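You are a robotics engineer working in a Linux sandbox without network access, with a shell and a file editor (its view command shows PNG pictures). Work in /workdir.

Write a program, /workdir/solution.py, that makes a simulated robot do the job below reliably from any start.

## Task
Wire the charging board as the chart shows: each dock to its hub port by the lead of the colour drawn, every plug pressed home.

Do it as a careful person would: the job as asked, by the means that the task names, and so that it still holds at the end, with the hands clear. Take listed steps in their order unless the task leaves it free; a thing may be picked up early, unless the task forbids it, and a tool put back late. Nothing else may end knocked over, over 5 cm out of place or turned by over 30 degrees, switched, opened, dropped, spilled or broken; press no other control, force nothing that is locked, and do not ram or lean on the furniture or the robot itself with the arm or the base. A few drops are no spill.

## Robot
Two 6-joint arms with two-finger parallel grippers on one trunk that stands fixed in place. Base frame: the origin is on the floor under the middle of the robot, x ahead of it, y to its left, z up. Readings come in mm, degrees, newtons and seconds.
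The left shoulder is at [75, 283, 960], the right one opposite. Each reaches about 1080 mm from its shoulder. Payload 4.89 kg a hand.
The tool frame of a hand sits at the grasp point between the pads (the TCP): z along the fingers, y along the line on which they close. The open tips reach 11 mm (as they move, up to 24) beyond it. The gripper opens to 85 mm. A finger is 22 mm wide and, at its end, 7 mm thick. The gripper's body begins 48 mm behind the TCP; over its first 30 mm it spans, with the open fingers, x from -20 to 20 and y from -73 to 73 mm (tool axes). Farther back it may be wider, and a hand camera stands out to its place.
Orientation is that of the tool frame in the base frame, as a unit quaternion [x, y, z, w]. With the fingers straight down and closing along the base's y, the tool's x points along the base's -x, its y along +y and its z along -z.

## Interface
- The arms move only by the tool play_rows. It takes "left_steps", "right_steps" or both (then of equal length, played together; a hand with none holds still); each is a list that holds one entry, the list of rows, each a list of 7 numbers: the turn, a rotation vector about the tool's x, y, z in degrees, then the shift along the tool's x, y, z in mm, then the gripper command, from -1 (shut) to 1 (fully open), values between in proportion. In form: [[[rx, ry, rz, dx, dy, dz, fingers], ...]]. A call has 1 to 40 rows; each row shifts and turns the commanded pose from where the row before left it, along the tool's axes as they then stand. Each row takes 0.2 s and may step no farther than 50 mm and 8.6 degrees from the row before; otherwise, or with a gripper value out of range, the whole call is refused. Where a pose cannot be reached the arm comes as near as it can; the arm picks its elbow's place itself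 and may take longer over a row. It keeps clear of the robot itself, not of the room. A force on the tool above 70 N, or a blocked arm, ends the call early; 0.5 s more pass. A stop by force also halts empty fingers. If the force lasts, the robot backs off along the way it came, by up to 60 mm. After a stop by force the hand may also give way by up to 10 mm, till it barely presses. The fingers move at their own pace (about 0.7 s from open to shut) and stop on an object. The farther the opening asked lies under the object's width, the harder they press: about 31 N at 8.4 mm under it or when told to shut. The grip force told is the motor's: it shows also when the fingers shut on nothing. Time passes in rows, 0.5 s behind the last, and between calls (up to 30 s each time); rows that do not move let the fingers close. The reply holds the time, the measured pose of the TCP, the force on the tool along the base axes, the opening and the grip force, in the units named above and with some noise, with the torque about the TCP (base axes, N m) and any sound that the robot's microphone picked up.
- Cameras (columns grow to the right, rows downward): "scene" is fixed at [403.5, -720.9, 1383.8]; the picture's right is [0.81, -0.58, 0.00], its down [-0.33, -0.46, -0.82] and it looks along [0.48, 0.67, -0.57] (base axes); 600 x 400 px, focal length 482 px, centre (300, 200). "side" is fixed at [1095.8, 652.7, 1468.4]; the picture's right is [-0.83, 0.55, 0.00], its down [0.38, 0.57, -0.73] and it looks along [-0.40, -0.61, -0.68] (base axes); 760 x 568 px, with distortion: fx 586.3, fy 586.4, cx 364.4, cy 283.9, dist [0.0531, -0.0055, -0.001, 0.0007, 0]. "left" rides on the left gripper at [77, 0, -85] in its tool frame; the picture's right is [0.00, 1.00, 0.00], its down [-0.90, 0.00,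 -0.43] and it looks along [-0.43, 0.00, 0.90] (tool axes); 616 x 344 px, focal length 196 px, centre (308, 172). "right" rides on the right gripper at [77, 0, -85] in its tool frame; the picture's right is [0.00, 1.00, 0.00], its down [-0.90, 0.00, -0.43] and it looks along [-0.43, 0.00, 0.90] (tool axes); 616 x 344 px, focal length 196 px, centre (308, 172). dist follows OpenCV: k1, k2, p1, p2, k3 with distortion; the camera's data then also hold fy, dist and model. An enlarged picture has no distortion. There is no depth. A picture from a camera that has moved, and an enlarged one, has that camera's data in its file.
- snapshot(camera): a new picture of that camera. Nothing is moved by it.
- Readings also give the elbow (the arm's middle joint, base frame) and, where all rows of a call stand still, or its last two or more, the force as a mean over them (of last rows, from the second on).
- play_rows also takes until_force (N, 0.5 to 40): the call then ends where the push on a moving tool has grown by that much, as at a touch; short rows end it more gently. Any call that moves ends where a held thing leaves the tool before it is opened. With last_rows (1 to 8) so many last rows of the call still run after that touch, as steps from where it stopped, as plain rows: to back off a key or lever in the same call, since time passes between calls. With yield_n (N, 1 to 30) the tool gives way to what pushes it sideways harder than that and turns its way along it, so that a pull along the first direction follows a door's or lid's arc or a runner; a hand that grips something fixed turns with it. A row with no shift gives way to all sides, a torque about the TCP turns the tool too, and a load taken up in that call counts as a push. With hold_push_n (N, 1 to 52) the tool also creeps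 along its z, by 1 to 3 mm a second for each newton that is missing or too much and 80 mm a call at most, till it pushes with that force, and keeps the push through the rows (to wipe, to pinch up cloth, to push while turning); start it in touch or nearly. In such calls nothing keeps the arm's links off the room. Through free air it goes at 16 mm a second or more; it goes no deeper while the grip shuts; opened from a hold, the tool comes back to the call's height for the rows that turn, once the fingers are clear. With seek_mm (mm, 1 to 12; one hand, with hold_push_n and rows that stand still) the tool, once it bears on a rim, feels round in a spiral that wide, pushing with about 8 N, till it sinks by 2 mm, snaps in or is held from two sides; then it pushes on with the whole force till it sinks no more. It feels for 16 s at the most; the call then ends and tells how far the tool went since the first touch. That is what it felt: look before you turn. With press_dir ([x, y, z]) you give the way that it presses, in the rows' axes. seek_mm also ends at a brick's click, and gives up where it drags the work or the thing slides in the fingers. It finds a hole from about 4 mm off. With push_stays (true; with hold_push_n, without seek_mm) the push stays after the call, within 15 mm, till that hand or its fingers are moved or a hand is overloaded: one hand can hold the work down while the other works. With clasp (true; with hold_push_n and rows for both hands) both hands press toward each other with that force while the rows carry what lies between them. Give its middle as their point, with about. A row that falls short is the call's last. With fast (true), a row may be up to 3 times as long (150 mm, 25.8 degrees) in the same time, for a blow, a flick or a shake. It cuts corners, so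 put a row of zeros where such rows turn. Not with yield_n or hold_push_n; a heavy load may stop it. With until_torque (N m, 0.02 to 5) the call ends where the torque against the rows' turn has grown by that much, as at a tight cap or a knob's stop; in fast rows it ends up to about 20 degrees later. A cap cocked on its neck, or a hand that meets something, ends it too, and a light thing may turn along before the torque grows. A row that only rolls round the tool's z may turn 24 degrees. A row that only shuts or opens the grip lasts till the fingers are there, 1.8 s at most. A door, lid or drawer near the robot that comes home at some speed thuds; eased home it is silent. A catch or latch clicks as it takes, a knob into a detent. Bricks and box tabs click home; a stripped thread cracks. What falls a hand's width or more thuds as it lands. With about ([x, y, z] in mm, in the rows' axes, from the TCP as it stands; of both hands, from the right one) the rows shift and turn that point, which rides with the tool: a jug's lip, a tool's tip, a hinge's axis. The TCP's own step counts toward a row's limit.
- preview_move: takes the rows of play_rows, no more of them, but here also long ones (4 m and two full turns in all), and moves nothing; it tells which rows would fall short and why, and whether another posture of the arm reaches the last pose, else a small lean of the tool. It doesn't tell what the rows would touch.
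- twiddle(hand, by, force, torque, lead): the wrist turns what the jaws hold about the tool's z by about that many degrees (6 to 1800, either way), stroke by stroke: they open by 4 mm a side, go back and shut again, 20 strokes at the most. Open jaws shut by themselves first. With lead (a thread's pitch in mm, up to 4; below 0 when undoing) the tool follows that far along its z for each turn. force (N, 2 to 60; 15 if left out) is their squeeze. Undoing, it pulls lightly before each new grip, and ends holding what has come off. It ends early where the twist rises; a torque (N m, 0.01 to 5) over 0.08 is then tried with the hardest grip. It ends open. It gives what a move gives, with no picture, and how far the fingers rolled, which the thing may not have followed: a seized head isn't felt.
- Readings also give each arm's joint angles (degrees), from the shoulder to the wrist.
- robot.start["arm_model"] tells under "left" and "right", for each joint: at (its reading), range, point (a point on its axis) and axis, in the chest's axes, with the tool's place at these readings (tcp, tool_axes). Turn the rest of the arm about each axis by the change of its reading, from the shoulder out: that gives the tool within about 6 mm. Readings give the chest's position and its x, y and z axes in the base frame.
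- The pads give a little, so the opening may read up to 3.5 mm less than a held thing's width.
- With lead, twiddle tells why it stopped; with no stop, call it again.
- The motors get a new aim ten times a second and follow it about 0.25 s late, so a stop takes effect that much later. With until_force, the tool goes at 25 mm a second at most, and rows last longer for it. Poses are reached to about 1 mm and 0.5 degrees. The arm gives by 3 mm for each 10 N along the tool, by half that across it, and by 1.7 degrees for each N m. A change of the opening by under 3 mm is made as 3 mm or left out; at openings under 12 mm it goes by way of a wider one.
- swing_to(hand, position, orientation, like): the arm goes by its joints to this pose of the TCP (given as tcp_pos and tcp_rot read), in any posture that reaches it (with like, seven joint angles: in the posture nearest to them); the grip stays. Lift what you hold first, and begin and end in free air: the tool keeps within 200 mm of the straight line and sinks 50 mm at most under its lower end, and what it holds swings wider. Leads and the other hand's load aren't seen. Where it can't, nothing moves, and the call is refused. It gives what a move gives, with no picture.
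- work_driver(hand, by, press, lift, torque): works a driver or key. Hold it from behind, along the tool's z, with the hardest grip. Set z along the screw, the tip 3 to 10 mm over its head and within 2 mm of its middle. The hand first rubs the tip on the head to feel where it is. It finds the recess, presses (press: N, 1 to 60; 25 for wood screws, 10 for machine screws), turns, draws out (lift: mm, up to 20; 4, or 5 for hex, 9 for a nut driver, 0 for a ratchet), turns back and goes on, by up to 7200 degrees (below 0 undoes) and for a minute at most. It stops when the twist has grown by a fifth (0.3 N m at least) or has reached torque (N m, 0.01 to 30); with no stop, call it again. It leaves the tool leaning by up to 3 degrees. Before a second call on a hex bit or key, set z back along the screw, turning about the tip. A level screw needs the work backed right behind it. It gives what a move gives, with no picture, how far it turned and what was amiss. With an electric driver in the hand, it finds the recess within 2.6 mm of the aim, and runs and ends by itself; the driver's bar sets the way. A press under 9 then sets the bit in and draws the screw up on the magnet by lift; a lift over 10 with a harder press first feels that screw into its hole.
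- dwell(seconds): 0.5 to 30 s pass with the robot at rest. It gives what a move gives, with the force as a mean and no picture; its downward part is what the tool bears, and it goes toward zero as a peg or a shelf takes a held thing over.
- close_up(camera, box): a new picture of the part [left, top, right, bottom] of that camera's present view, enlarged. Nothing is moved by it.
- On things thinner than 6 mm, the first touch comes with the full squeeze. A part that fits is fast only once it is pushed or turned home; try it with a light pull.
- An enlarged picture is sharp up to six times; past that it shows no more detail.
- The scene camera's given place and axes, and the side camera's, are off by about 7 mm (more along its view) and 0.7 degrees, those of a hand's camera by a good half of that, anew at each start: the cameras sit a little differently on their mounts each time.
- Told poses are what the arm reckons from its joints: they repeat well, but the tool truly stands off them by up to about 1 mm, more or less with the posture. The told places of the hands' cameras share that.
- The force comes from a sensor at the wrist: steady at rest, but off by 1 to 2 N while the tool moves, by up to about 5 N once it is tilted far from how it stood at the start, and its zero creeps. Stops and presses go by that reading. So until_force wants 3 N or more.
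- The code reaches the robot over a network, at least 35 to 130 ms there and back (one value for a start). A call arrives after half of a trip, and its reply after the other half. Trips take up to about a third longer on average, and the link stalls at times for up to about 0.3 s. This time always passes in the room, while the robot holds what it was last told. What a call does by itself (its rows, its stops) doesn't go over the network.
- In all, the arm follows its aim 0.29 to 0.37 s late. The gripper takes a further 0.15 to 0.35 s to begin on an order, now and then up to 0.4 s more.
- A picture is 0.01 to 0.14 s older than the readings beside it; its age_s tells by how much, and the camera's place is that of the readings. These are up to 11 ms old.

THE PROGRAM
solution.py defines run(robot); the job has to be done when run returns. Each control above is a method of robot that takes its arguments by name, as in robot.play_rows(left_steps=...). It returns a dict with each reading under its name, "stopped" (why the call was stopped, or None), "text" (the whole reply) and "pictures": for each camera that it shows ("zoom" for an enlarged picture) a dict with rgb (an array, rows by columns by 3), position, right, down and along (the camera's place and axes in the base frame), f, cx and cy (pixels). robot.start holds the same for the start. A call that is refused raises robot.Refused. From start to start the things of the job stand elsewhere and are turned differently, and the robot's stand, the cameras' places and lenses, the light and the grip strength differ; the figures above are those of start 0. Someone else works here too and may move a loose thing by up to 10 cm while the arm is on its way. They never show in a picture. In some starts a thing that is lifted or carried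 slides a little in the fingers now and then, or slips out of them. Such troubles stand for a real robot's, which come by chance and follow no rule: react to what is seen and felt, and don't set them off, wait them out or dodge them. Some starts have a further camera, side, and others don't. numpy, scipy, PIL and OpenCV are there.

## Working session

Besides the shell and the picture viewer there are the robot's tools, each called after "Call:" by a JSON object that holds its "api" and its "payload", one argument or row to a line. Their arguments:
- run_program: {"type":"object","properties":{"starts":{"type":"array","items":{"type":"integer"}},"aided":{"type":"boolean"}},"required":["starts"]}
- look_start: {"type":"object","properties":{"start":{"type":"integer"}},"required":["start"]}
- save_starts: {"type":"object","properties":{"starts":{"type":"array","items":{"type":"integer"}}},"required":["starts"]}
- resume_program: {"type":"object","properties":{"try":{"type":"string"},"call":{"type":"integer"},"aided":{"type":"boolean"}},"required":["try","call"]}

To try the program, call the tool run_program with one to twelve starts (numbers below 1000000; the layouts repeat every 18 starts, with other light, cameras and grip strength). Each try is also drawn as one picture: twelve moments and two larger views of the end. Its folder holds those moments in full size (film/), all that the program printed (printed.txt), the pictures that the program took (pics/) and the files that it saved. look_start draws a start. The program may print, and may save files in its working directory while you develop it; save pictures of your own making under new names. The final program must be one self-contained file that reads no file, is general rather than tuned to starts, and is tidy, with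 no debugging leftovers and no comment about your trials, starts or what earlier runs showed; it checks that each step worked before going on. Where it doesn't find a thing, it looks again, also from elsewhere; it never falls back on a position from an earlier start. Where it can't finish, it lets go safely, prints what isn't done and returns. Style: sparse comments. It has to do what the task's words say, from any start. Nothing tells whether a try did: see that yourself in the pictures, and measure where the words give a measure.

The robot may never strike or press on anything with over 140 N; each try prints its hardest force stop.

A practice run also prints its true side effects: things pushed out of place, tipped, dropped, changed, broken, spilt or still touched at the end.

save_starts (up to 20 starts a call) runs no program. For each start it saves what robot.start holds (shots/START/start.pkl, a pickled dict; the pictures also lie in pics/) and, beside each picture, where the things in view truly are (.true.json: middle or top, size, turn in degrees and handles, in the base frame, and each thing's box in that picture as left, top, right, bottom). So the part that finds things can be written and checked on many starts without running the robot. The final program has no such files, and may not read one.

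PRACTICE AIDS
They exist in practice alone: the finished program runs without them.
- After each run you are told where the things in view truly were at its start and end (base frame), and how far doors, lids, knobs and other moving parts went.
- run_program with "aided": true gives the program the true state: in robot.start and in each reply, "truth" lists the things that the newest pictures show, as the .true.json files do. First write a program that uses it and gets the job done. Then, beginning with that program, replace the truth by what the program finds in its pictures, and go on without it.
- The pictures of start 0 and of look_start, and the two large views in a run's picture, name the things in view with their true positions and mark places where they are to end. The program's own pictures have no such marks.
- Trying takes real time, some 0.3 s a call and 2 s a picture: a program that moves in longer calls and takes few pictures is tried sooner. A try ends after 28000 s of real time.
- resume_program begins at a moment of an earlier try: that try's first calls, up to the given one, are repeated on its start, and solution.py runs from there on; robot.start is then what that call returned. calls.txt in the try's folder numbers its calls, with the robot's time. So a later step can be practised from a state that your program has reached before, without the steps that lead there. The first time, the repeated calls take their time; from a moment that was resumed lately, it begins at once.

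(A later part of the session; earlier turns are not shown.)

```bash
cd /workdir && wc -l dev/p*.py && cat dev/p1_base.py
```

```text
  510 dev/p1_base.py
  283 dev/p2_cell.py
  790 dev/p3_job.py
  143 dev/p9_debug.py
   18 dev/pics.py
 1744 total
"""Wire the charging board as its chart shows.

One hand picks a plug off the table and lets the lead hang, the other takes the
hanging plug, and each hand presses its plug home. Millimetres and degrees.
Board frame: origin in the middle hub port, x toward the docks, z up.
Plug frame: origin in the middle of the body, x toward the tip, y across the width.
"""
import itertools
from collections import namedtuple
from functools import cached_property, lru_cache

import cv2
import numpy as np
from numpy.linalg import inv, norm
from scipy.optimize import least_squares
from scipy.spatial.transform import Rotation

X, Y, Z = np.eye(3)

Kind = namedtuple("Kind", "length width thick metal")
HUB_PLUG = Kind(24, 17, 9, 9)
FLAT_PLUG = Kind(22, 13, 8, 7)
ROUND_PLUG = Kind(24, 11, 10, 9)
CORD = Kind(0, 4.7, 4.7, 0)
RELIEF = 9
TIP = 24  # how far the nearly shut fingers reach past the tool frame

# hue, hue tolerance, least saturation
COLOURS = {"red": (2, 12, 0.5), "orange": (23, 8, 0.66), "green": (119, 37, 0.43),
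           "blue": (220, 16, 0.45), "purple": (289, 43, 0.31)}

PORTS = np.array([[0, 84 - 42 * i, 0] for i in range(5)], float)
DOCKS = np.array([[101, 160 - 80 * i, 0] for i in range(5)], float)
TABLE = -44.4
# table, board, hub, its lugs, docks, their fittings, chart ledge, chart:
# x from, x to, half width, top, slope of the near face
BLOCKS = np.array([[-900, 900, 2000, TABLE, 0], [-43, 205, 210, -32, 0], [-33, 26, 110, 0, 0],
                   [-11, 11, 129, -25, 0], [72, 189, 192, 0, 0], [128, 189, 192, 15, 0],
                   [290, 500, 124, -25, 0], [301, 500, 212, 225, 0.57]], float)
LEVELS = BLOCKS[:3, 3]

JOINT_RANGE = np.array([[-168, 168], [-93, 110], [8, 157], [-60, 255], [16, 145], [-172, 172]])


class Setback(Exception):
    """A step did not work out; the job goes on from what is then seen and felt."""


class NoWay(Setback):
    """No free path was found; nothing has moved."""


# ---------------------------------------------------------------- geometry

def unit(v):
    return np.asarray(v, float) / norm(v)


def pose(rot=None, at=(0, 0, 0)):
    out = np.eye(4)
    if rot is not None:
        out[:3, :3] = rot
    out[:3, 3] = at
    return out


def shift(by):
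    return pose(at=by)


def turn(axis, degrees):
    return pose(Rotation.from_rotvec(np.radians(degrees) * np.asarray(axis)).as_matrix())


def frame(x, y, at=(0, 0, 0)):
    x = unit(x)
    y = unit(y - x * np.dot(x, y))
    return pose(np.column_stack([x, y, np.cross(x, y)]), at)


def place(frame_, points):
    return np.asarray(points, float) @ frame_[:3, :3].T + frame_[:3, 3]


def rotvec(a, b):
    return np.degrees(Rotation.from_matrix(a[:3, :3].T @ b[:3, :3]).as_rotvec())


def twist(six):
    return pose(Rotation.from_rotvec(np.radians(six[3:])).as_matrix(), six[:3])


def leaning(yaw, lean, roll=0):
    """Fingers down, then leaning away from the robot, then turned about the vertical."""
    return turn(Z, yaw) @ turn(X, roll) @ turn(Y, 180 - lean)


def angles(tool):
    yaw, roll, pitch = Rotation.from_matrix((tool @ turn(Y, -180))[:3, :3]).as_euler("ZXY", degrees=True)
    return np.array([yaw, -pitch, roll])


def track(stations, counts, ease=1):
    """Poses through the stations, with yaw and lean changing evenly so that the wrist never winds up."""
    points = [[*station[:3, 3], *angles(station)] for station in stations]
    legs = [np.linspace(a, b, count + 1)[1:] for a, b, count in zip(points, points[1:], counts)]
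    rows = np.vstack([*points[:1] * (ease - 1), *legs, *points[-1:] * (ease - 1)])
    rows = [rows[i:i + ease].mean(0) for i in range(len(rows) - ease + 1)]
    return [shift(row[:3]) @ leaning(*row[3:]) for row in rows]


def rows_needed(a, b, step):
    yaw, lean, roll = np.abs(angles(a) - angles(b))
    return int(max(norm(a[:3, 3] - b[:3, 3]) / step, (np.hypot(yaw, lean) + roll) / 8)) + 1


# ---------------------------------------------------------------- pictures

class View:
    def __init__(self, picture, fix=np.eye(4), gains=1):
        self.rgb = picture["rgb"] * np.float32(gains) / np.float32(255)
        self.told = frame(picture["right"], np.asarray(picture["down"]), picture["position"])
        self.pose = self.told @ fix
        self.f = picture["f"]
        self.centre = np.array([picture["cx"], picture["cy"]]) - 0.5
        self.size = np.array(self.rgb.shape[1::-1])

    @property
    def eye(self):
        return self.pose[:3, 3]

    def project(self, points):
        local = (np.asarray(points) - self.eye) @ self.pose[:3, :3]
        return self.centre + self.f * local[..., :2] / np.maximum(local[..., 2:], 1)

    def sees(self, points, margin=0):
        pixels = self.project(points)
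        return np.all((pixels > margin) & (pixels < self.size - margin), axis=-1)

    def ray(self, pixels):
        flat = (np.asarray(pixels, float) - self.centre) / self.f
        return flat @ self.pose[:3, :2].T + self.pose[:3, 2]

    def on_level(self, pixels, z):
        ray = self.ray(pixels)
        return self.eye + ray * (z - self.eye[2]) / np.minimum(ray[..., 2:], -0.05)

    def scale(self, point):
        """Pixels per millimetre at the point."""
        return self.f / max((point - self.eye) @ self.pose[:3, 2], 1)

    @cached_property
    def masks(self):
        h, s, v = cv2.split(cv2.cvtColor(cv2.GaussianBlur(self.rgb, (0, 0), 0.7), cv2.COLOR_RGB2HSV))
        return {colour: ((np.abs((h - hue + 180) % 360 - 180) < tolerance) & (s > least) & (s * v > 0.035)
                         ).astype(np.float32) for colour, (hue, tolerance, least) in COLOURS.items()}

    @cached_property
    def clutter(self):
        return sum(self.masks.values())

    def flat(self, image, plane, half, grain):
        """The image as it lies in the x-y plane of a frame; rows run along x."""
        return sample(image, self.project(place(plane, grid(half, grain))))


def grid(half, grain):
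    xs, ys = (np.arange(-round(h / grain), round(h / grain) + 1) * grain for h in half)
    return np.stack(np.meshgrid(xs, ys, [0.0], indexing="ij"), -1)[:, :, 0]


def sample(image, pixels):
    return cv2.remap(image, pixels.astype(np.float32), None, cv2.INTER_LINEAR)


def box_distance(points, half):
    return (np.abs(points[..., :2]) - half).max(-1)


def port_face(points):
    return np.minimum(box_distance(points, (2.8, 6.3)), -box_distance(points, (11.6, 7.1)))


def match(image, pattern):
    """Normalised correlation; a faint chequer keeps blank areas from matching."""
    chequer = np.indices(image.shape).sum(0) % 2
    return cv2.matchTemplate(image + np.float32(0.02) * chequer.astype(np.float32), pattern, cv2.TM_CCOEFF_NORMED)


def socket_pattern(kind, grain):
    if kind == HUB_PLUG:
        bright = port_face(grid((14, 10), grain))
    elif kind == FLAT_PLUG:
        bright = box_distance(grid((6, 6.5), grain), (1.9, 4.8))
    else:
        bright = norm(grid((6, 6), grain), axis=-1) - 3.2
    return cv2.GaussianBlur(np.clip(bright / grain + 0.5, 0, 1).astype(np.float32), (0, 0), 0.5 / grain)


def find_socket(view, board, at, kind, reach, grain=0.25):
    """Where the socket near `at` (board frame) appears, and how well it matches."""
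    pattern = socket_pattern(kind, grain)
    half = (np.array(pattern.shape) - 1) / 2 * grain + reach
    image = view.flat(view.rgb.mean(2), board @ shift(at), half, grain)
    score = match(image, pattern)
    i, j = np.unravel_index(score.argmax(), score.shape)
    if not (0 < i < len(score) - 1 and 0 < j < len(score) - 1):
        return at, 0.0
    peak = [k + (a - c) / (2 * (a + c - 2 * b) - 1e-9)
            for k, (a, b, c) in ((i, score[i - 1:i + 2, j]), (j, score[i, j - 1:j + 2]))]
    return at + np.append((np.array(peak) - (len(score) - 1) / 2) * grain, 0), score[i, j]


def anchor(view, board, end, reach):
    """Correct the camera's place by where the socket appears; False if that doesn't show."""
    spot, score = find_socket(view, board, end.socket, end.kind, reach, 0.15)
    if score > 0.8:
        view.pose = shift(board[:3, :3] @ (end.socket - spot)) @ view.pose
    return score > 0.8


def find_hub(view, centre, reach=230):
    """The board's rough pose from the row of hub ports, or None."""
    grain = 1.5
    points = grid((16, 100), grain)
    pattern = sum(np.clip(port_face(points - port) / grain + 0.5, 0, 1) for port in PORTS)
    pattern = cv2.GaussianBlur(pattern.astype(np.float32), (0, 0), 1)
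    grey = view.rgb.min(2)
    best, board = 0.6, None
    for dz, yaw in itertools.product(range(-48, 49, 12), range(-21, 22, 3)):
        plane = shift(centre + dz * Z) @ turn(Z, yaw)
        score = match(view.flat(grey, plane, (16 + reach, 100 + reach), grain), pattern)
        if score.max() > best:
            best = score.max()
            peak = np.array(np.unravel_index(score.argmax(), score.shape)) - (np.array(score.shape) - 1) / 2
            board = plane @ shift(np.append(peak * grain, 0))
    return board


def white_balance(view, board):
    """Colour gains that make the faces of the hub ports white."""
    faces = np.vstack([view.flat(view.rgb, board @ shift(port), (12, 7), 1).reshape(-1, 3) for port in PORTS])
    white = np.median(faces[faces.mean(1) >= np.percentile(faces.mean(1), 75)], axis=0)
    return np.clip(white.mean() / white * [1.015, 1, 0.98], 0.88, 1.12)


def sight_sockets(view, board, reach):
    """(socket index, kind, pixel) of each socket that shows clearly."""
    found = []
    for index, at in enumerate(np.vstack([PORTS, DOCKS])):
        if view.sees(place(board, at), 12):
            kinds = [HUB_PLUG] if index < len(PORTS) else [FLAT_PLUG, ROUND_PLUG]
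            (spot, score), kind = max(((find_socket(view, board, at, k, reach), k) for k in kinds),
                                      key=lambda option: option[0][1])
            if score > 0.88:
                found.append((index, kind, view.project(place(board, spot))))
    return found


def adjust(sightings, board):
    """Board pose and camera mounting error that best explain (view, sockets) pairs."""
    sockets = np.vstack([PORTS, DOCKS])

    def unpack(x):
        return board @ shift(x[:3]) @ turn(Z, x[3]), twist(x[4:])

    def errors(x):
        trial, fix = unpack(x)
        out = [x[4:] / [60, 60, 60, 6, 6, 6]]
        for view, found in sightings:
            view.pose = view.told @ fix
            for index, _, pixel in found:
                point = place(trial, sockets[index])
                out.append((view.project(point) - pixel) / view.scale(point))
        return np.concatenate(out)

    result = least_squares(errors, np.zeros(10), loss="soft_l1", f_scale=0.3)
    return *unpack(result.x), np.median(np.abs(errors(result.x)[6:]))


def icon_rows(drawings, size):
    """(height, places from the left) of each even row with one icon of every colour."""
    icons = []
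    for drawn in drawings:
        solid = cv2.morphologyEx((drawn > 0.5).astype(np.uint8), cv2.MORPH_OPEN, np.ones((size, size), np.uint8))
        _, _, stats, centres = cv2.connectedComponentsWithStats(solid)
        icons.append(centres[1 + np.argsort(-stats[1:, 4])[:6]])
    for row in map(np.array, itertools.product(*icons)):
        gaps = np.diff(np.sort(row[:, 0]))
        if np.ptp(row[:, 1]) < 20 and gaps.min() > max(0.8 * gaps.max(), 25):
            yield row[:, 1].mean(), np.argsort(np.argsort(-row[:, 0])).tolist()


def read_chart(view, board):
    """{colour: (port index, dock index)} as drawn, or None if it can't be read."""
    plane = board @ shift([380, 0, 90]) @ turn(Y, -60)
    drawings = [view.flat(mask, plane, (200, 300), 1) for mask in view.masks.values()]
    for size in (7, 6, 8):
        rows = sorted(icon_rows(drawings, size))
        if len(rows) == 2 and rows[1][0] - rows[0][0] > 60:
            return dict(zip(COLOURS, zip(rows[0][1], rows[1][1])))
    return None


# ---------------------------------------------------------------- plugs in pictures

@lru_cache(None)
def plug_parts(kind):
    """Corner points of the convex parts: body, strain relief, start of the cord."""
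    radius = 2.5
    around = np.radians(np.arange(0, 360, 22.5) + 11.25)
    ring = np.column_stack([0 * around, np.cos(around), np.sin(around)])
    core = np.sign(ring) * [0, kind.width / 2 - radius, kind.thick / 2 - radius]
    body = [core + (radius - bevel) * ring + sign * (kind.length / 2 - 0.5 + bevel) * X
            for sign in (-1, 1) for bevel in (0, 0.5)]

    def cone(*rings):
        return np.vstack([r * ring - (kind.length / 2 + back) * X for back, r in rings])

    return np.vstack(body), cone((0, 3.35), (RELIEF, 2.35)), cone((RELIEF - 1, 2.35), (RELIEF + 4, 2.35))


def outline(view, plug, kind):
    """Points along the plug's coloured silhouette, with their outward normals in the picture."""
    hulls = []
    for part in plug_parts(kind):
        points = place(plug, part)
        pixels = view.project(points)
        order = cv2.convexHull(pixels.astype(np.float32), returnPoints=False)[:, 0]
        edges = np.roll(pixels[order], -1, 0) - pixels[order]
        lengths = norm(edges, axis=1) + 1e-9
        hulls.append((points[order], pixels[order], edges[:, ::-1] * [1, -1] / lengths[:, None], lengths))
    scale = view.scale(plug[:3, 3])
    all_points, all_normals = [], []
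    for index, (points, _, normals, lengths) in enumerate(hulls[:2]):
        ends = np.cumsum(lengths)
        along = np.linspace(0, ends[-1], (90, 30)[index], endpoint=False)
        edge = np.searchsorted(ends, along, side="right")
        share = (1 - (ends[edge] - along) / lengths[edge])[:, None]
        spots = points[edge] * (1 - share) + np.roll(points, -1, 0)[edge] * share
        keep = view.sees(spots, 2)
        for _, corners, sides, _ in hulls[:index] + hulls[index + 1:]:
            keep &= (view.project(spots) @ sides.T - (corners * sides).sum(1)).max(1) > 0.8 * scale
        all_points.append(spots[keep])
        all_normals.append(normals[edge][keep])
    return np.vstack(all_points), np.vstack(all_normals)


def edge_offsets(view, colour, points, normals, reach, scale):
    """How far outward of each outline point the colour ends, in millimetres."""
    steps = np.linspace(-reach, reach, 21)
    pixels = view.project(points)[:, None] + normals[:, None] * (steps * scale)[:, None]
    return (2 * sample(view.masks[colour], pixels).mean(1) - 1) * reach


FREE = (30, 30, 30, 40, 40, 40)
COARSE = (4, 4, 4, 3, 3, 2, 2, 1.5, 1.5, 1, 1, 1)
FINE = (2, 1.5, 1, 1, 0.8, 0.8)
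WIDE = (7, 7, 5, *COARSE, 0.8, 0.8)
SMALL_STEPS = [twist(0.1 * row) for row in np.eye(6)]


def clear_of_fingers(points, eye, tool, width):
    """Which points have no finger in front of them nor, mirroring their colour, right behind them."""
    sights = (eye - points) / norm(eye - points, axis=1)[:, None]
    x, y, z = place(inv(tool), points + sights * np.arange(-4, 30, 1.0)[:, None, None]).T
    out = np.abs(y) - width / 2
    return ~((np.abs(x) < 11.7) & (z < TIP + 0.5) & (out > -1.2) & (out < np.minimum(7.5 + TIP - z, 13))).any(1)


def fit_plug(views, colour, kind, guess, play=FREE, reaches=COARSE, tool=None, pivot=0):
    """The pose near `guess` that fits the silhouettes, and the share of outline that it explains.

    `play` tells how far it may shift and turn about a point `pivot` ahead of its middle.
    """
    ahead, back = shift(pivot * X), shift(-pivot * X)
    plug, score = guess, 0.0
    play = np.append(play, 0.4)  # the last unknown is how far the colour bleeds
    for reach in reaches:
        moved = np.concatenate([(inv(guess @ ahead) @ plug @ ahead)[:3, 3], rotvec(guess, plug), [0]])
        rows, errors, shares = [np.diag(1 / play)], [-moved / play], []
        for view in views:
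            points, normals = outline(view, plug, kind)
            scale = view.scale(plug[:3, 3])
            if len(points):
                inside = (view.project(points) - normals * scale)[None]
                keep = (sample(view.clutter, inside) - sample(view.masks[colour], inside))[0] < 0.5
                if tool is not None:
                    fingers = tool @ shift((inv(tool) @ plug)[1, 3] * Y)
                    keep &= clear_of_fingers(points, view.eye, fingers, kind.width)
                points, normals = points[keep], normals[keep]
            if len(points) < 8:
                return guess, 0.0
            local = place(inv(plug @ ahead), points)
            offsets = edge_offsets(view, colour, points, normals, reach, scale)
            start = view.project(points)
            slopes = [((view.project(place(plug @ ahead @ step, local)) - start) * normals).sum(1) / (0.1 * scale)
                      for step in SMALL_STEPS]
            weights = (0.8 / reach) / np.hypot(1, 3 * offsets / reach) * (np.abs(offsets) < 0.97 * reach)
            rows.append(np.column_stack([*slopes, np.ones(len(points))]) * weights[:, None])
            errors.append(offsets * weights)
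            misfit = np.abs(offsets - np.clip(np.median(offsets), -0.3, 0.3))
            shares.append(np.clip(1.25 - misfit / 0.5, 0, 1).sum() / max(len(points), 80 if tool is None else 15))
        step = np.linalg.lstsq(np.vstack(rows), np.concatenate(errors), rcond=None)[0]
        plug = plug @ ahead @ twist(step[:6]) @ back
        score = np.mean(shares) if tool is None else min(shares)
    return plug, score


def refit(views, colour, kind, guess, play, tool=None, pivot=0):
    """Fit near the guess, or farther off where that explains clearly more."""
    near = fit_plug(views, colour, kind, guess, play, WIDE, tool, pivot)
    if near[1] > 0.7:
        return near
    far = fit_plug(views, colour, kind, guess, 4 * np.array(play), WIDE, tool, pivot)
    return far if far[1] > near[1] + 0.15 else near


def coverage(view, colour, kind, plug):
    """The share of the plug's body that shows its colour, not counting what other leads hide."""
    pixels = view.project(place(plug, grid((kind.length / 2 - 1, kind.width / 2 - 1.5), 1)))
    own = sample(view.masks[colour], pixels)
    hidden = sample(view.clutter, pixels) - own
    return own.mean() / max(1 - hidden.mean(), 0.5)


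def facing(views, colour, kind, plug):
    """Toward 1 where the colour goes on behind the body, toward -1 where it goes on in front."""
    ahead = np.outer(kind.length / 2 + np.arange(2, 7), X)
    return np.mean([sign * sample(view.masks[colour], view.project(place(plug, -sign * ahead))[None]).mean()
                    for view in views for sign in (1, -1)]) * 2


Blob = namedtuple("Blob", "pixel heading girth")


def thick_blobs(view, colour, scale):
    """Patches of the colour too thick to be cord; `scale` is one number or one for each pixel."""
    depth = (cv2.distanceTransform(view.masks[colour].astype(np.uint8), cv2.DIST_L2, 5) - 0.3) / scale
    count, labels = cv2.connectedComponents((depth > 3.0).astype(np.uint8))
    blobs = []
    for label in range(1, count):
        rows, columns = np.nonzero(labels == label)
        girth = depth[rows, columns].max()
        if len(rows) > 5 and 3.6 < girth < 16:
            pixels = np.column_stack([columns, rows])
            middle = pixels.mean(0)
            blobs.append(Blob(middle, np.linalg.svd(pixels - middle, full_matrices=False)[2][0], girth))
    return sorted(blobs, key=lambda blob: -blob.girth)


def lying_over(view, colour, scale):
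    """The colours that cut this one's lead into pieces."""
    count, labels, stats, _ = cv2.connectedComponentsWithStats(view.masks[colour].astype(np.uint8))
    disc = cv2.getStructuringElement(cv2.MORPH_ELLIPSE, (2 * int(10 * scale) + 1,) * 2)
    reached = sum(cv2.dilate((labels == label).astype(np.uint8), disc)
                  for label in range(1, count) if stats[label, 4] > 12 * scale ** 2)
    return {other for other in COLOURS if other != colour and (view.masks[other] * (reached > 1)).sum() > 6 * scale ** 2}


def free_stretches(view, colour, centre):
    """Level frames along the cord, where it has room for a finger on either side."""
    stretches = []
    for yaw in range(0, 180, 12):
        plane = shift(centre) @ turn(Z, yaw)
        own, every = (view.flat(mask, plane, (140, 140), 1) for mask in (view.masks[colour], view.clutter))
        lone = cv2.boxFilter(every, -1, (41, 29), normalize=False) < 29 * (CORD.width + 1.5)
        straight = cv2.blur(own, (1, 23)) > 0.95
        stretches += [plane @ shift([i - 140, j - 140, 0]) for i, j in np.argwhere(lone & straight)[::15]]
    return stretches


def meet(sights):
    """The point nearest to the rays through (view, pixel) pairs, and by how much they miss it."""
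    rays = [(view.eye, unit(view.ray(pixel))) for view, pixel in sights]
    across = [np.eye(3) - np.outer(ray, ray) for _, ray in rays]
    point = np.linalg.solve(sum(across), sum(a @ eye for a, (eye, _) in zip(across, rays)))
    return point, max(norm(a @ (point - eye)) for a, (eye, _) in zip(across, rays))


def parallax(a, b, point):
    return np.degrees(np.arccos(np.clip(unit(a - point) @ unit(b - point), -1, 1)))


Seen = namedtuple("Seen", "kind pose score")


def find_plugs(views, colour, kinds, near, within):
    """Plugs of the colour that two views show near a point; no patch of colour counts twice."""
    found = []
    blobs = [thick_blobs(view, colour, view.scale(near))[:4] for view in views]
    for pair in itertools.product(*blobs):
        point, miss = meet([(view, blob.pixel) for view, blob in zip(views, pair)])
        if miss > 4 or norm(point - near) > within:
            continue
        planes = [unit(np.cross(view.ray(blob.pixel), view.pose[:3, :2] @ blob.heading))
                  for view, blob in zip(views, pair)]
        sight = unit(sum(unit(view.eye - point) for view in views))
        axis = np.linalg.svd(np.vstack(planes + [0.15 * sight]))[2][2]
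        face = Z if abs(axis[2]) < 0.7 else sight
        fits = []
        for kind, sign, roll in itertools.product(kinds, (1, -1), (0, 60, 120)):
            guess = frame(sign * axis, np.cross(face, sign * axis), point) @ turn(X, roll)
            fits.append(Seen(kind, *fit_plug(views, colour, kind, guess)))
        best = max(fits, key=lambda seen: seen.score + 0.1 * seen.pose[2, 2] ** 2
                   + 0.15 * facing(views, colour, seen.kind, seen.pose))
        best = Seen(best.kind, *fit_plug(views, colour, best.kind, best.pose, reaches=FINE))
        if best.score > 0.55 and facing(views, colour, best.kind, best.pose) > 0:
            found.append((best, set(map(id, pair))))
    return [seen for seen, pair in found if not any(rival.score > seen.score and pair & used for rival, used in found)]
```

```bash
cd /workdir && cat dev/p2_cell.py
```

```text
# ---------------------------------------------------------------- arms

# x, y, z, radius of spheres that cover the hand behind the fingers (tool frame)
HAND = np.array([[0, 0, -110, 45], [0, 0, -150, 45], [0, 0, -195, 45], [0, 0, -242, 62],
                 [-41, 0, -100, 26], [83, 0, -100, 22], [55, 0, -112, 18]], float)
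# heights of travel over the hub: a hand tied to a lead, an empty hand, a hand with a lead hanging from it
LOW, CLEAR, HIGH = 150, 215, 450
SLACK = 255  # how far apart the two ends of a cord may safely be


def finger_points(opening):
    """Points on the fingers and their linkage (tool frame)."""
    inner = opening / 2
    sections = [(TIP, 11, inner + 7), (TIP - 6, 11, inner + 13), (0, 12, inner + 13), (-14, 13, inner + 15),
                (-20, 14, inner + 32), (-43, 17, inner / 2 + 50), (-68, 19, inner / 6 + 66)]
    return np.array([[x, sign * y, z] for z, half, outer in sections for x in np.linspace(-half, half, 4)
                     for y in np.linspace(inner, outer, 3) for sign in (-1, 1)])


def hand_spheres(tool, opening):
    fingers = finger_points(opening)
    spheres = np.vstack([HAND, np.column_stack([fingers, np.zeros(len(fingers))])])
    return np.column_stack([place(tool, spheres[:, :3]), spheres[:, 3]])


def distance_to(blocks, points):
    x, y, z = points.T[:, :, None]
    near, far, half, top, slope = blocks.T
    ahead = (near + slope * (z - TABLE) - x) / np.hypot(1, slope)
    out = np.stack([np.maximum(ahead, x - far), np.abs(y) - half, z - top])
    return (norm(np.maximum(out, 0), axis=0) + np.minimum(out.max(0), 0)).min(1)


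class Arm:
    def __init__(self, name, start):
        self.name = name
        self.side = 1 if name == "right" else -1
        self.note(start)
        self.aim = self.tool
        self.spread = 85
        self.camera = inv(self.tool) @ View(start["pictures"][name]).told
        self.fix = np.eye(4)
        self.gains = 1
        self.board = None
        self.hold = None

    def note(self, reply):
        rot = Rotation.from_quat(reply[self.name + "_tcp_rot"]).as_matrix()
        self.tool = pose(rot, reply[self.name + "_tcp_pos"])
        self.opening = reply[self.name + "_opening"]

    def links(self, tool):
        """Spheres that cover the arm at a tool pose, and by how much that pose passes a joint's range."""
        base = np.array([60, -420 * self.side, 960])
        z = tool[:3, 2]
        wrist = tool[:3, 3] - 242 * z - base
        heading = np.arctan2(wrist[1], wrist[0]) - np.arcsin(self.side * 134 / max(norm(wrist[:2]), 134))
        out, across = np.array([np.cos(heading), np.sin(heading), 0]), np.array([-np.sin(heading), np.cos(heading), 0])
        w = unit(np.cross(z, across))
        knee = wrist - 100 * w
        reach, height = knee @ out, knee[2]
        bend = np.arccos(np.clip((reach ** 2 + height ** 2 - 425 ** 2 - 392 ** 2) / (2 * 425 * 392), -1, 1))
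        lift = np.arctan2(reach, height) - np.arctan2(392 * np.sin(bend), 425 + 392 * np.cos(bend))
        joints = np.degrees([heading, lift, bend, lift + bend + np.arctan2(w[2], w @ out),
                             np.arccos(self.side * z @ across), np.arctan2(w @ tool[:3, 1], -w @ tool[:3, 0])])
        excess = max((JOINT_RANGE[:, 0] - joints).max(), (joints - JOINT_RANGE[:, 1]).max())
        elbow = 425 * (np.sin(lift) * out + np.cos(lift) * Z)
        links = np.vstack([np.linspace(0 * Z, elbow, 5) + 138 * self.side * across,
                           np.linspace(elbow, reach * out + height * Z, 6), knee])
        return np.column_stack([links + base, np.full(len(links), 62)]), excess

    def reaches(self, tool):
        return self.links(tool)[1] <= 0


class Cell:
    """The two arms, their cameras and what they must keep clear of."""

    def __init__(self, robot):
        self.robot = robot
        self.arms = [Arm(name, robot.start) for name in ("right", "left")]
        self.board = shift([665, 0, 785])
        self.blocks = BLOCKS[:1]
        self.sounds = set()

    def other(self, arm):
        return self.arms[arm is self.arms[0]]

    def gap(self, tools, opening=None):
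        """The least room that arms at these poses have to the furniture and to each other."""
        bodies, gaps = [], []
        for arm, tool in tools.items():
            links, excess = arm.links(tool)
            if excess > 0:
                gaps.append(-10 - excess)
            spheres = np.vstack([links, hand_spheres(tool, opening or arm.spread)])
            gaps.append((distance_to(self.blocks, place(inv(self.board), spheres[:, :3])) - spheres[:, 3]).min())
            bodies.append(spheres)
        for a, b in itertools.combinations(bodies, 2):
            gaps.append((norm(a[:, None, :3] - b[:, :3], axis=2) - a[:, 3:] - b[:, 3]).min() - 15)
        return min(gaps)

    def span(self, tools):
        """How far apart the ends of the cord in hand are; 0 if one of them is loose."""
        ends = [place(tool @ arm.hold.grip, -21 * X) for arm, tool in tools.items() if arm.hold]
        if len(ends) == 1:
            lead = next(arm.hold.lead for arm in self.arms if arm.hold)
            ends += [place(self.board, end.socket + 33 * Z) for end in lead.ends if end.state != LOOSE]
        return norm(ends[0] - ends[-1]) if ends else 0

    def listen(self, reply):
        for line in reply["text"].splitlines():
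            self.sounds |= {sound for sound in ("snap", "pop") if "heard" in line and sound in line}
        return reply

    def play(self, paths, **options):
        """Lead arms through equally long lists of poses; True if the call was stopped."""
        for first in range(0, min(map(len, paths.values())), 40):
            steps = {}
            for arm, path in paths.items():
                rows = []
                for goal in path[first:first + 40]:
                    step = [*rotvec(arm.aim, goal), *(inv(arm.aim) @ goal)[:3, 3], arm.spread / 42.5 - 1]
                    rows.append([float(value) for value in step])
                    arm.aim = goal
                steps[arm.name + "_steps"] = [rows]
            try:
                reply = self.listen(self.robot.play_rows(**steps, **options))
            except self.robot.Refused as refusal:
                for arm in paths:
                    arm.aim = arm.tool
                raise Setback(f"a move was refused: {refusal}")
            stopped = bool(reply["stopped"])
            for arm in self.arms:
                arm.note(reply)
                astray = norm((arm.aim - arm.tool)[:3, 3]) > 5
                stopped |= astray and "out of reach" in reply["text"]
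                if astray or (reply["stopped"] and arm in paths):
                    arm.aim = arm.tool
            for arm in self.arms:
                if arm.hold and arm.opening < arm.hold.kind.width - 3.8:
                    arm.hold = None
                    raise Setback("a plug has left the fingers")
            if stopped:
                return True
        return False

    @staticmethod
    def paths(stations, step=45, ease=1):
        """Rows through a list of {arm: pose}; the arms set out and arrive together."""
        ways = {arm: [arm.aim] + [station[arm] for station in stations] for arm in stations[0]}
        counts = np.max([[rows_needed(a, b, step) for a, b in zip(way, way[1:])] for way in ways.values()], axis=0)
        return {arm: track(way, counts, ease) for arm, way in ways.items()}

    def glide(self, arm, *goals, step=45):
        if self.play(self.paths([{arm: goal} for goal in goals], step)):
            raise Setback("the arm was stopped")

    def raised(self, arm, tool, goal, level, lift):
        """The pose from which a hand sets out for, or comes down on, one end of its way."""
        ends = place(inv(self.board), [arm.aim[:3, 3], goal[:3, 3]])
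        if level is None and norm(ends[0, :2] - ends[1, :2]) < 25:
            level = -np.inf
        elif level is None:
            over_board = ends[:, 1].min() < 240 and ends[:, 1].max() > -240
            level = 60 if not over_board else LOW if arm.hold and not self.other(arm).hold else CLEAR
        rise = max(self.board[2, 3] + level - tool[2, 3], 0) + lift
        for inward in range(0, int(0.8 * rise) + 1, 20):
            if arm.reaches(shift([30 - inward, 0, rise]) @ tool):
                break
        return shift([-inward, 0, rise]) @ tool

    def route(self, goals, levels):
        """Free paths to {arm: pose}, by way of higher and wider poses if need be."""
        now = {arm: arm.aim for arm in self.arms}
        first, last = self.gap(now), self.gap({**now, **goals})
        longest = max(self.span(now), np.clip(self.span({**now, **goals}), SLACK, SLACK + 20)) + 5
        for room, (lift, inward, apart) in itertools.product((12, 2), DETOURS):
            needed = max(min(first, last, room) - 1, -8)
            stations = [{arm: self.raised(arm, tools[arm], goal, levels.get(arm), lift) for arm, goal in goals.items()}
                        for tools in (now, goals)]
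            if inward or apart:
                stations[1:1] = [{arm: shift([-inward, -arm.side * apart, 0])
                                  @ track([stations[0][arm], stations[1][arm]], [4])[quarter] for arm in goals}
                                 for quarter in (0, 2)]
            paths = self.paths(distinct(stations + [goals], now), ease=5 if any(arm.hold for arm in goals) else 1)
            rows = [{**now, **dict(zip(paths, tools))} for tools in zip(*paths.values())]
            if all(self.span(row) < longest and self.gap(row) > min(needed, first - 1 + 2 * i)
                   for i, row in enumerate(rows)):
                return paths
        raise NoWay("no free way for the arms")

    def travel(self, goals, levels=None):
        """Move to {arm: pose}; back to where it began if something holds an arm up."""
        start = {arm: arm.aim for arm in goals}
        paths = self.route(goals, levels or {})
        guard = {"until_force": 15} if all(arm.hold for arm in self.arms) else {}
        if self.play(paths, **guard):
            rows = [dict(zip(paths, tools)) for tools in zip(*paths.values())]
            reached = np.argmin([sum(norm((tool - arm.tool)[:3, 3]) for arm, tool in row.items()) for row in rows])
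            self.play(self.paths(rows[:reached][::-1] + [start]))
            raise Setback("the arm was stopped")

    def lower(self, arm, goal, point, heights):
        """Come down over the goal in stages; returns the sideways error that the point still has."""
        error = np.zeros(3)
        for stage, height in enumerate(heights):
            goal_here = shift(height * Z) @ goal
            self.glide(arm, shift(error + (height - heights[stage - 1]) * Z) @ arm.aim if stage else goal_here, step=15)
            error = np.clip(place(goal_here, point) - place(arm.tool, point), -3, 3) * [1, 1, 0]
        return error

    def push(self, arm, depth, force, nudge=(0, 0, 0)):
        """Go straight down till the force has grown by so much; True if it has."""
        start = shift(nudge) @ arm.aim
        touched = self.play({arm: track([start, shift(-depth * Z) @ start], [int(depth / 3) + 1])}, until_force=force)
        if touched and norm((start - arm.tool)[:2, 3]) < 3:
            arm.aim = shift((arm.tool - start)[2, 3] * Z) @ start
        return touched

    def seek(self, arm, width):
        """Feel round for a hole under the tool."""
        self.play({arm: [arm.aim] * 2}, hold_push_n=12, seek_mm=width, press_dir=(-arm.aim[2, :3]).tolist())
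        arm.aim = arm.tool

    def grip(self, arm, opening):
        arm.spread = opening
        self.play({arm: [arm.aim]})

    def wait(self, seconds):
        self.listen(self.robot.dwell(seconds=seconds))

    def look(self, arm, point, radius):
        """A picture of what lies within `radius` of the point."""
        local = place(inv(arm.tool @ arm.camera @ arm.fix), point)
        local[2] = max(local[2], 30)
        half = np.array([308, 172]) * np.clip(196 * radius / local[2] / 172, 1 / 6, 1)
        middle = np.clip([308, 172] + 196 * local[:2] / local[2], half, [616, 344] - half)
        box = [int(round(value)) for value in (*(middle - half), *(middle + half))]
        if half[0] > 290:
            picture = self.listen(self.robot.snapshot(camera=arm.name))["pictures"][arm.name]
        else:
            picture = self.listen(self.robot.close_up(camera=arm.name, box=box))["pictures"]["zoom"]
        return View(picture, arm.fix, arm.gains)

    def resting(self, arm):
        return shift([480, -430 * arm.side, 1060]) @ leaning(0, 0)

    def travel_both(self, first, second, levels=None):
        """Move two arms to their (arm, pose) together, or else with the second one waiting aside."""
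        try:
            self.travel(dict([first, second]), levels)
        except NoWay:
            if not second[0].hold:
                self.travel({second[0]: self.resting(second[0])})
            self.travel(dict([first]), levels)
            self.travel(dict([second]), levels)

    def bring(self, arm, goal, level=None):
        """Move one arm, with the other one out of its way unless that holds something."""
        other = self.other(arm)
        if other.hold or np.allclose(other.aim, self.resting(other), atol=5):
            return self.travel({arm: goal}, {arm: level})
        self.travel_both((arm, goal), (other, self.resting(other)), {arm: level})

    def viewpoints(self, arm, point, stances, distance):
        """Those poses, one for each (yaw, lean), from which the camera can be aimed at the point."""
        spot = arm.camera[:3, 3] + distance * unit([-0.33, 0, 0.94])
        tools = [shift(point) @ leaning(*stance) @ shift(-spot) for stance in stances]
        return [tool for tool in tools if self.gap({arm: tool}) > 12]


DETOURS = sorted(itertools.product((0, 70, 150), (0, 60, 120, 190), (0, 130)), key=sum)


def distinct(stations, start):
    kept = [start]
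    for station in stations:
        if any(not np.allclose(goal, kept[-1][arm], atol=1e-3) for arm, goal in station.items()):
            kept.append(station)
    return kept[1:] or stations[-1:]
```

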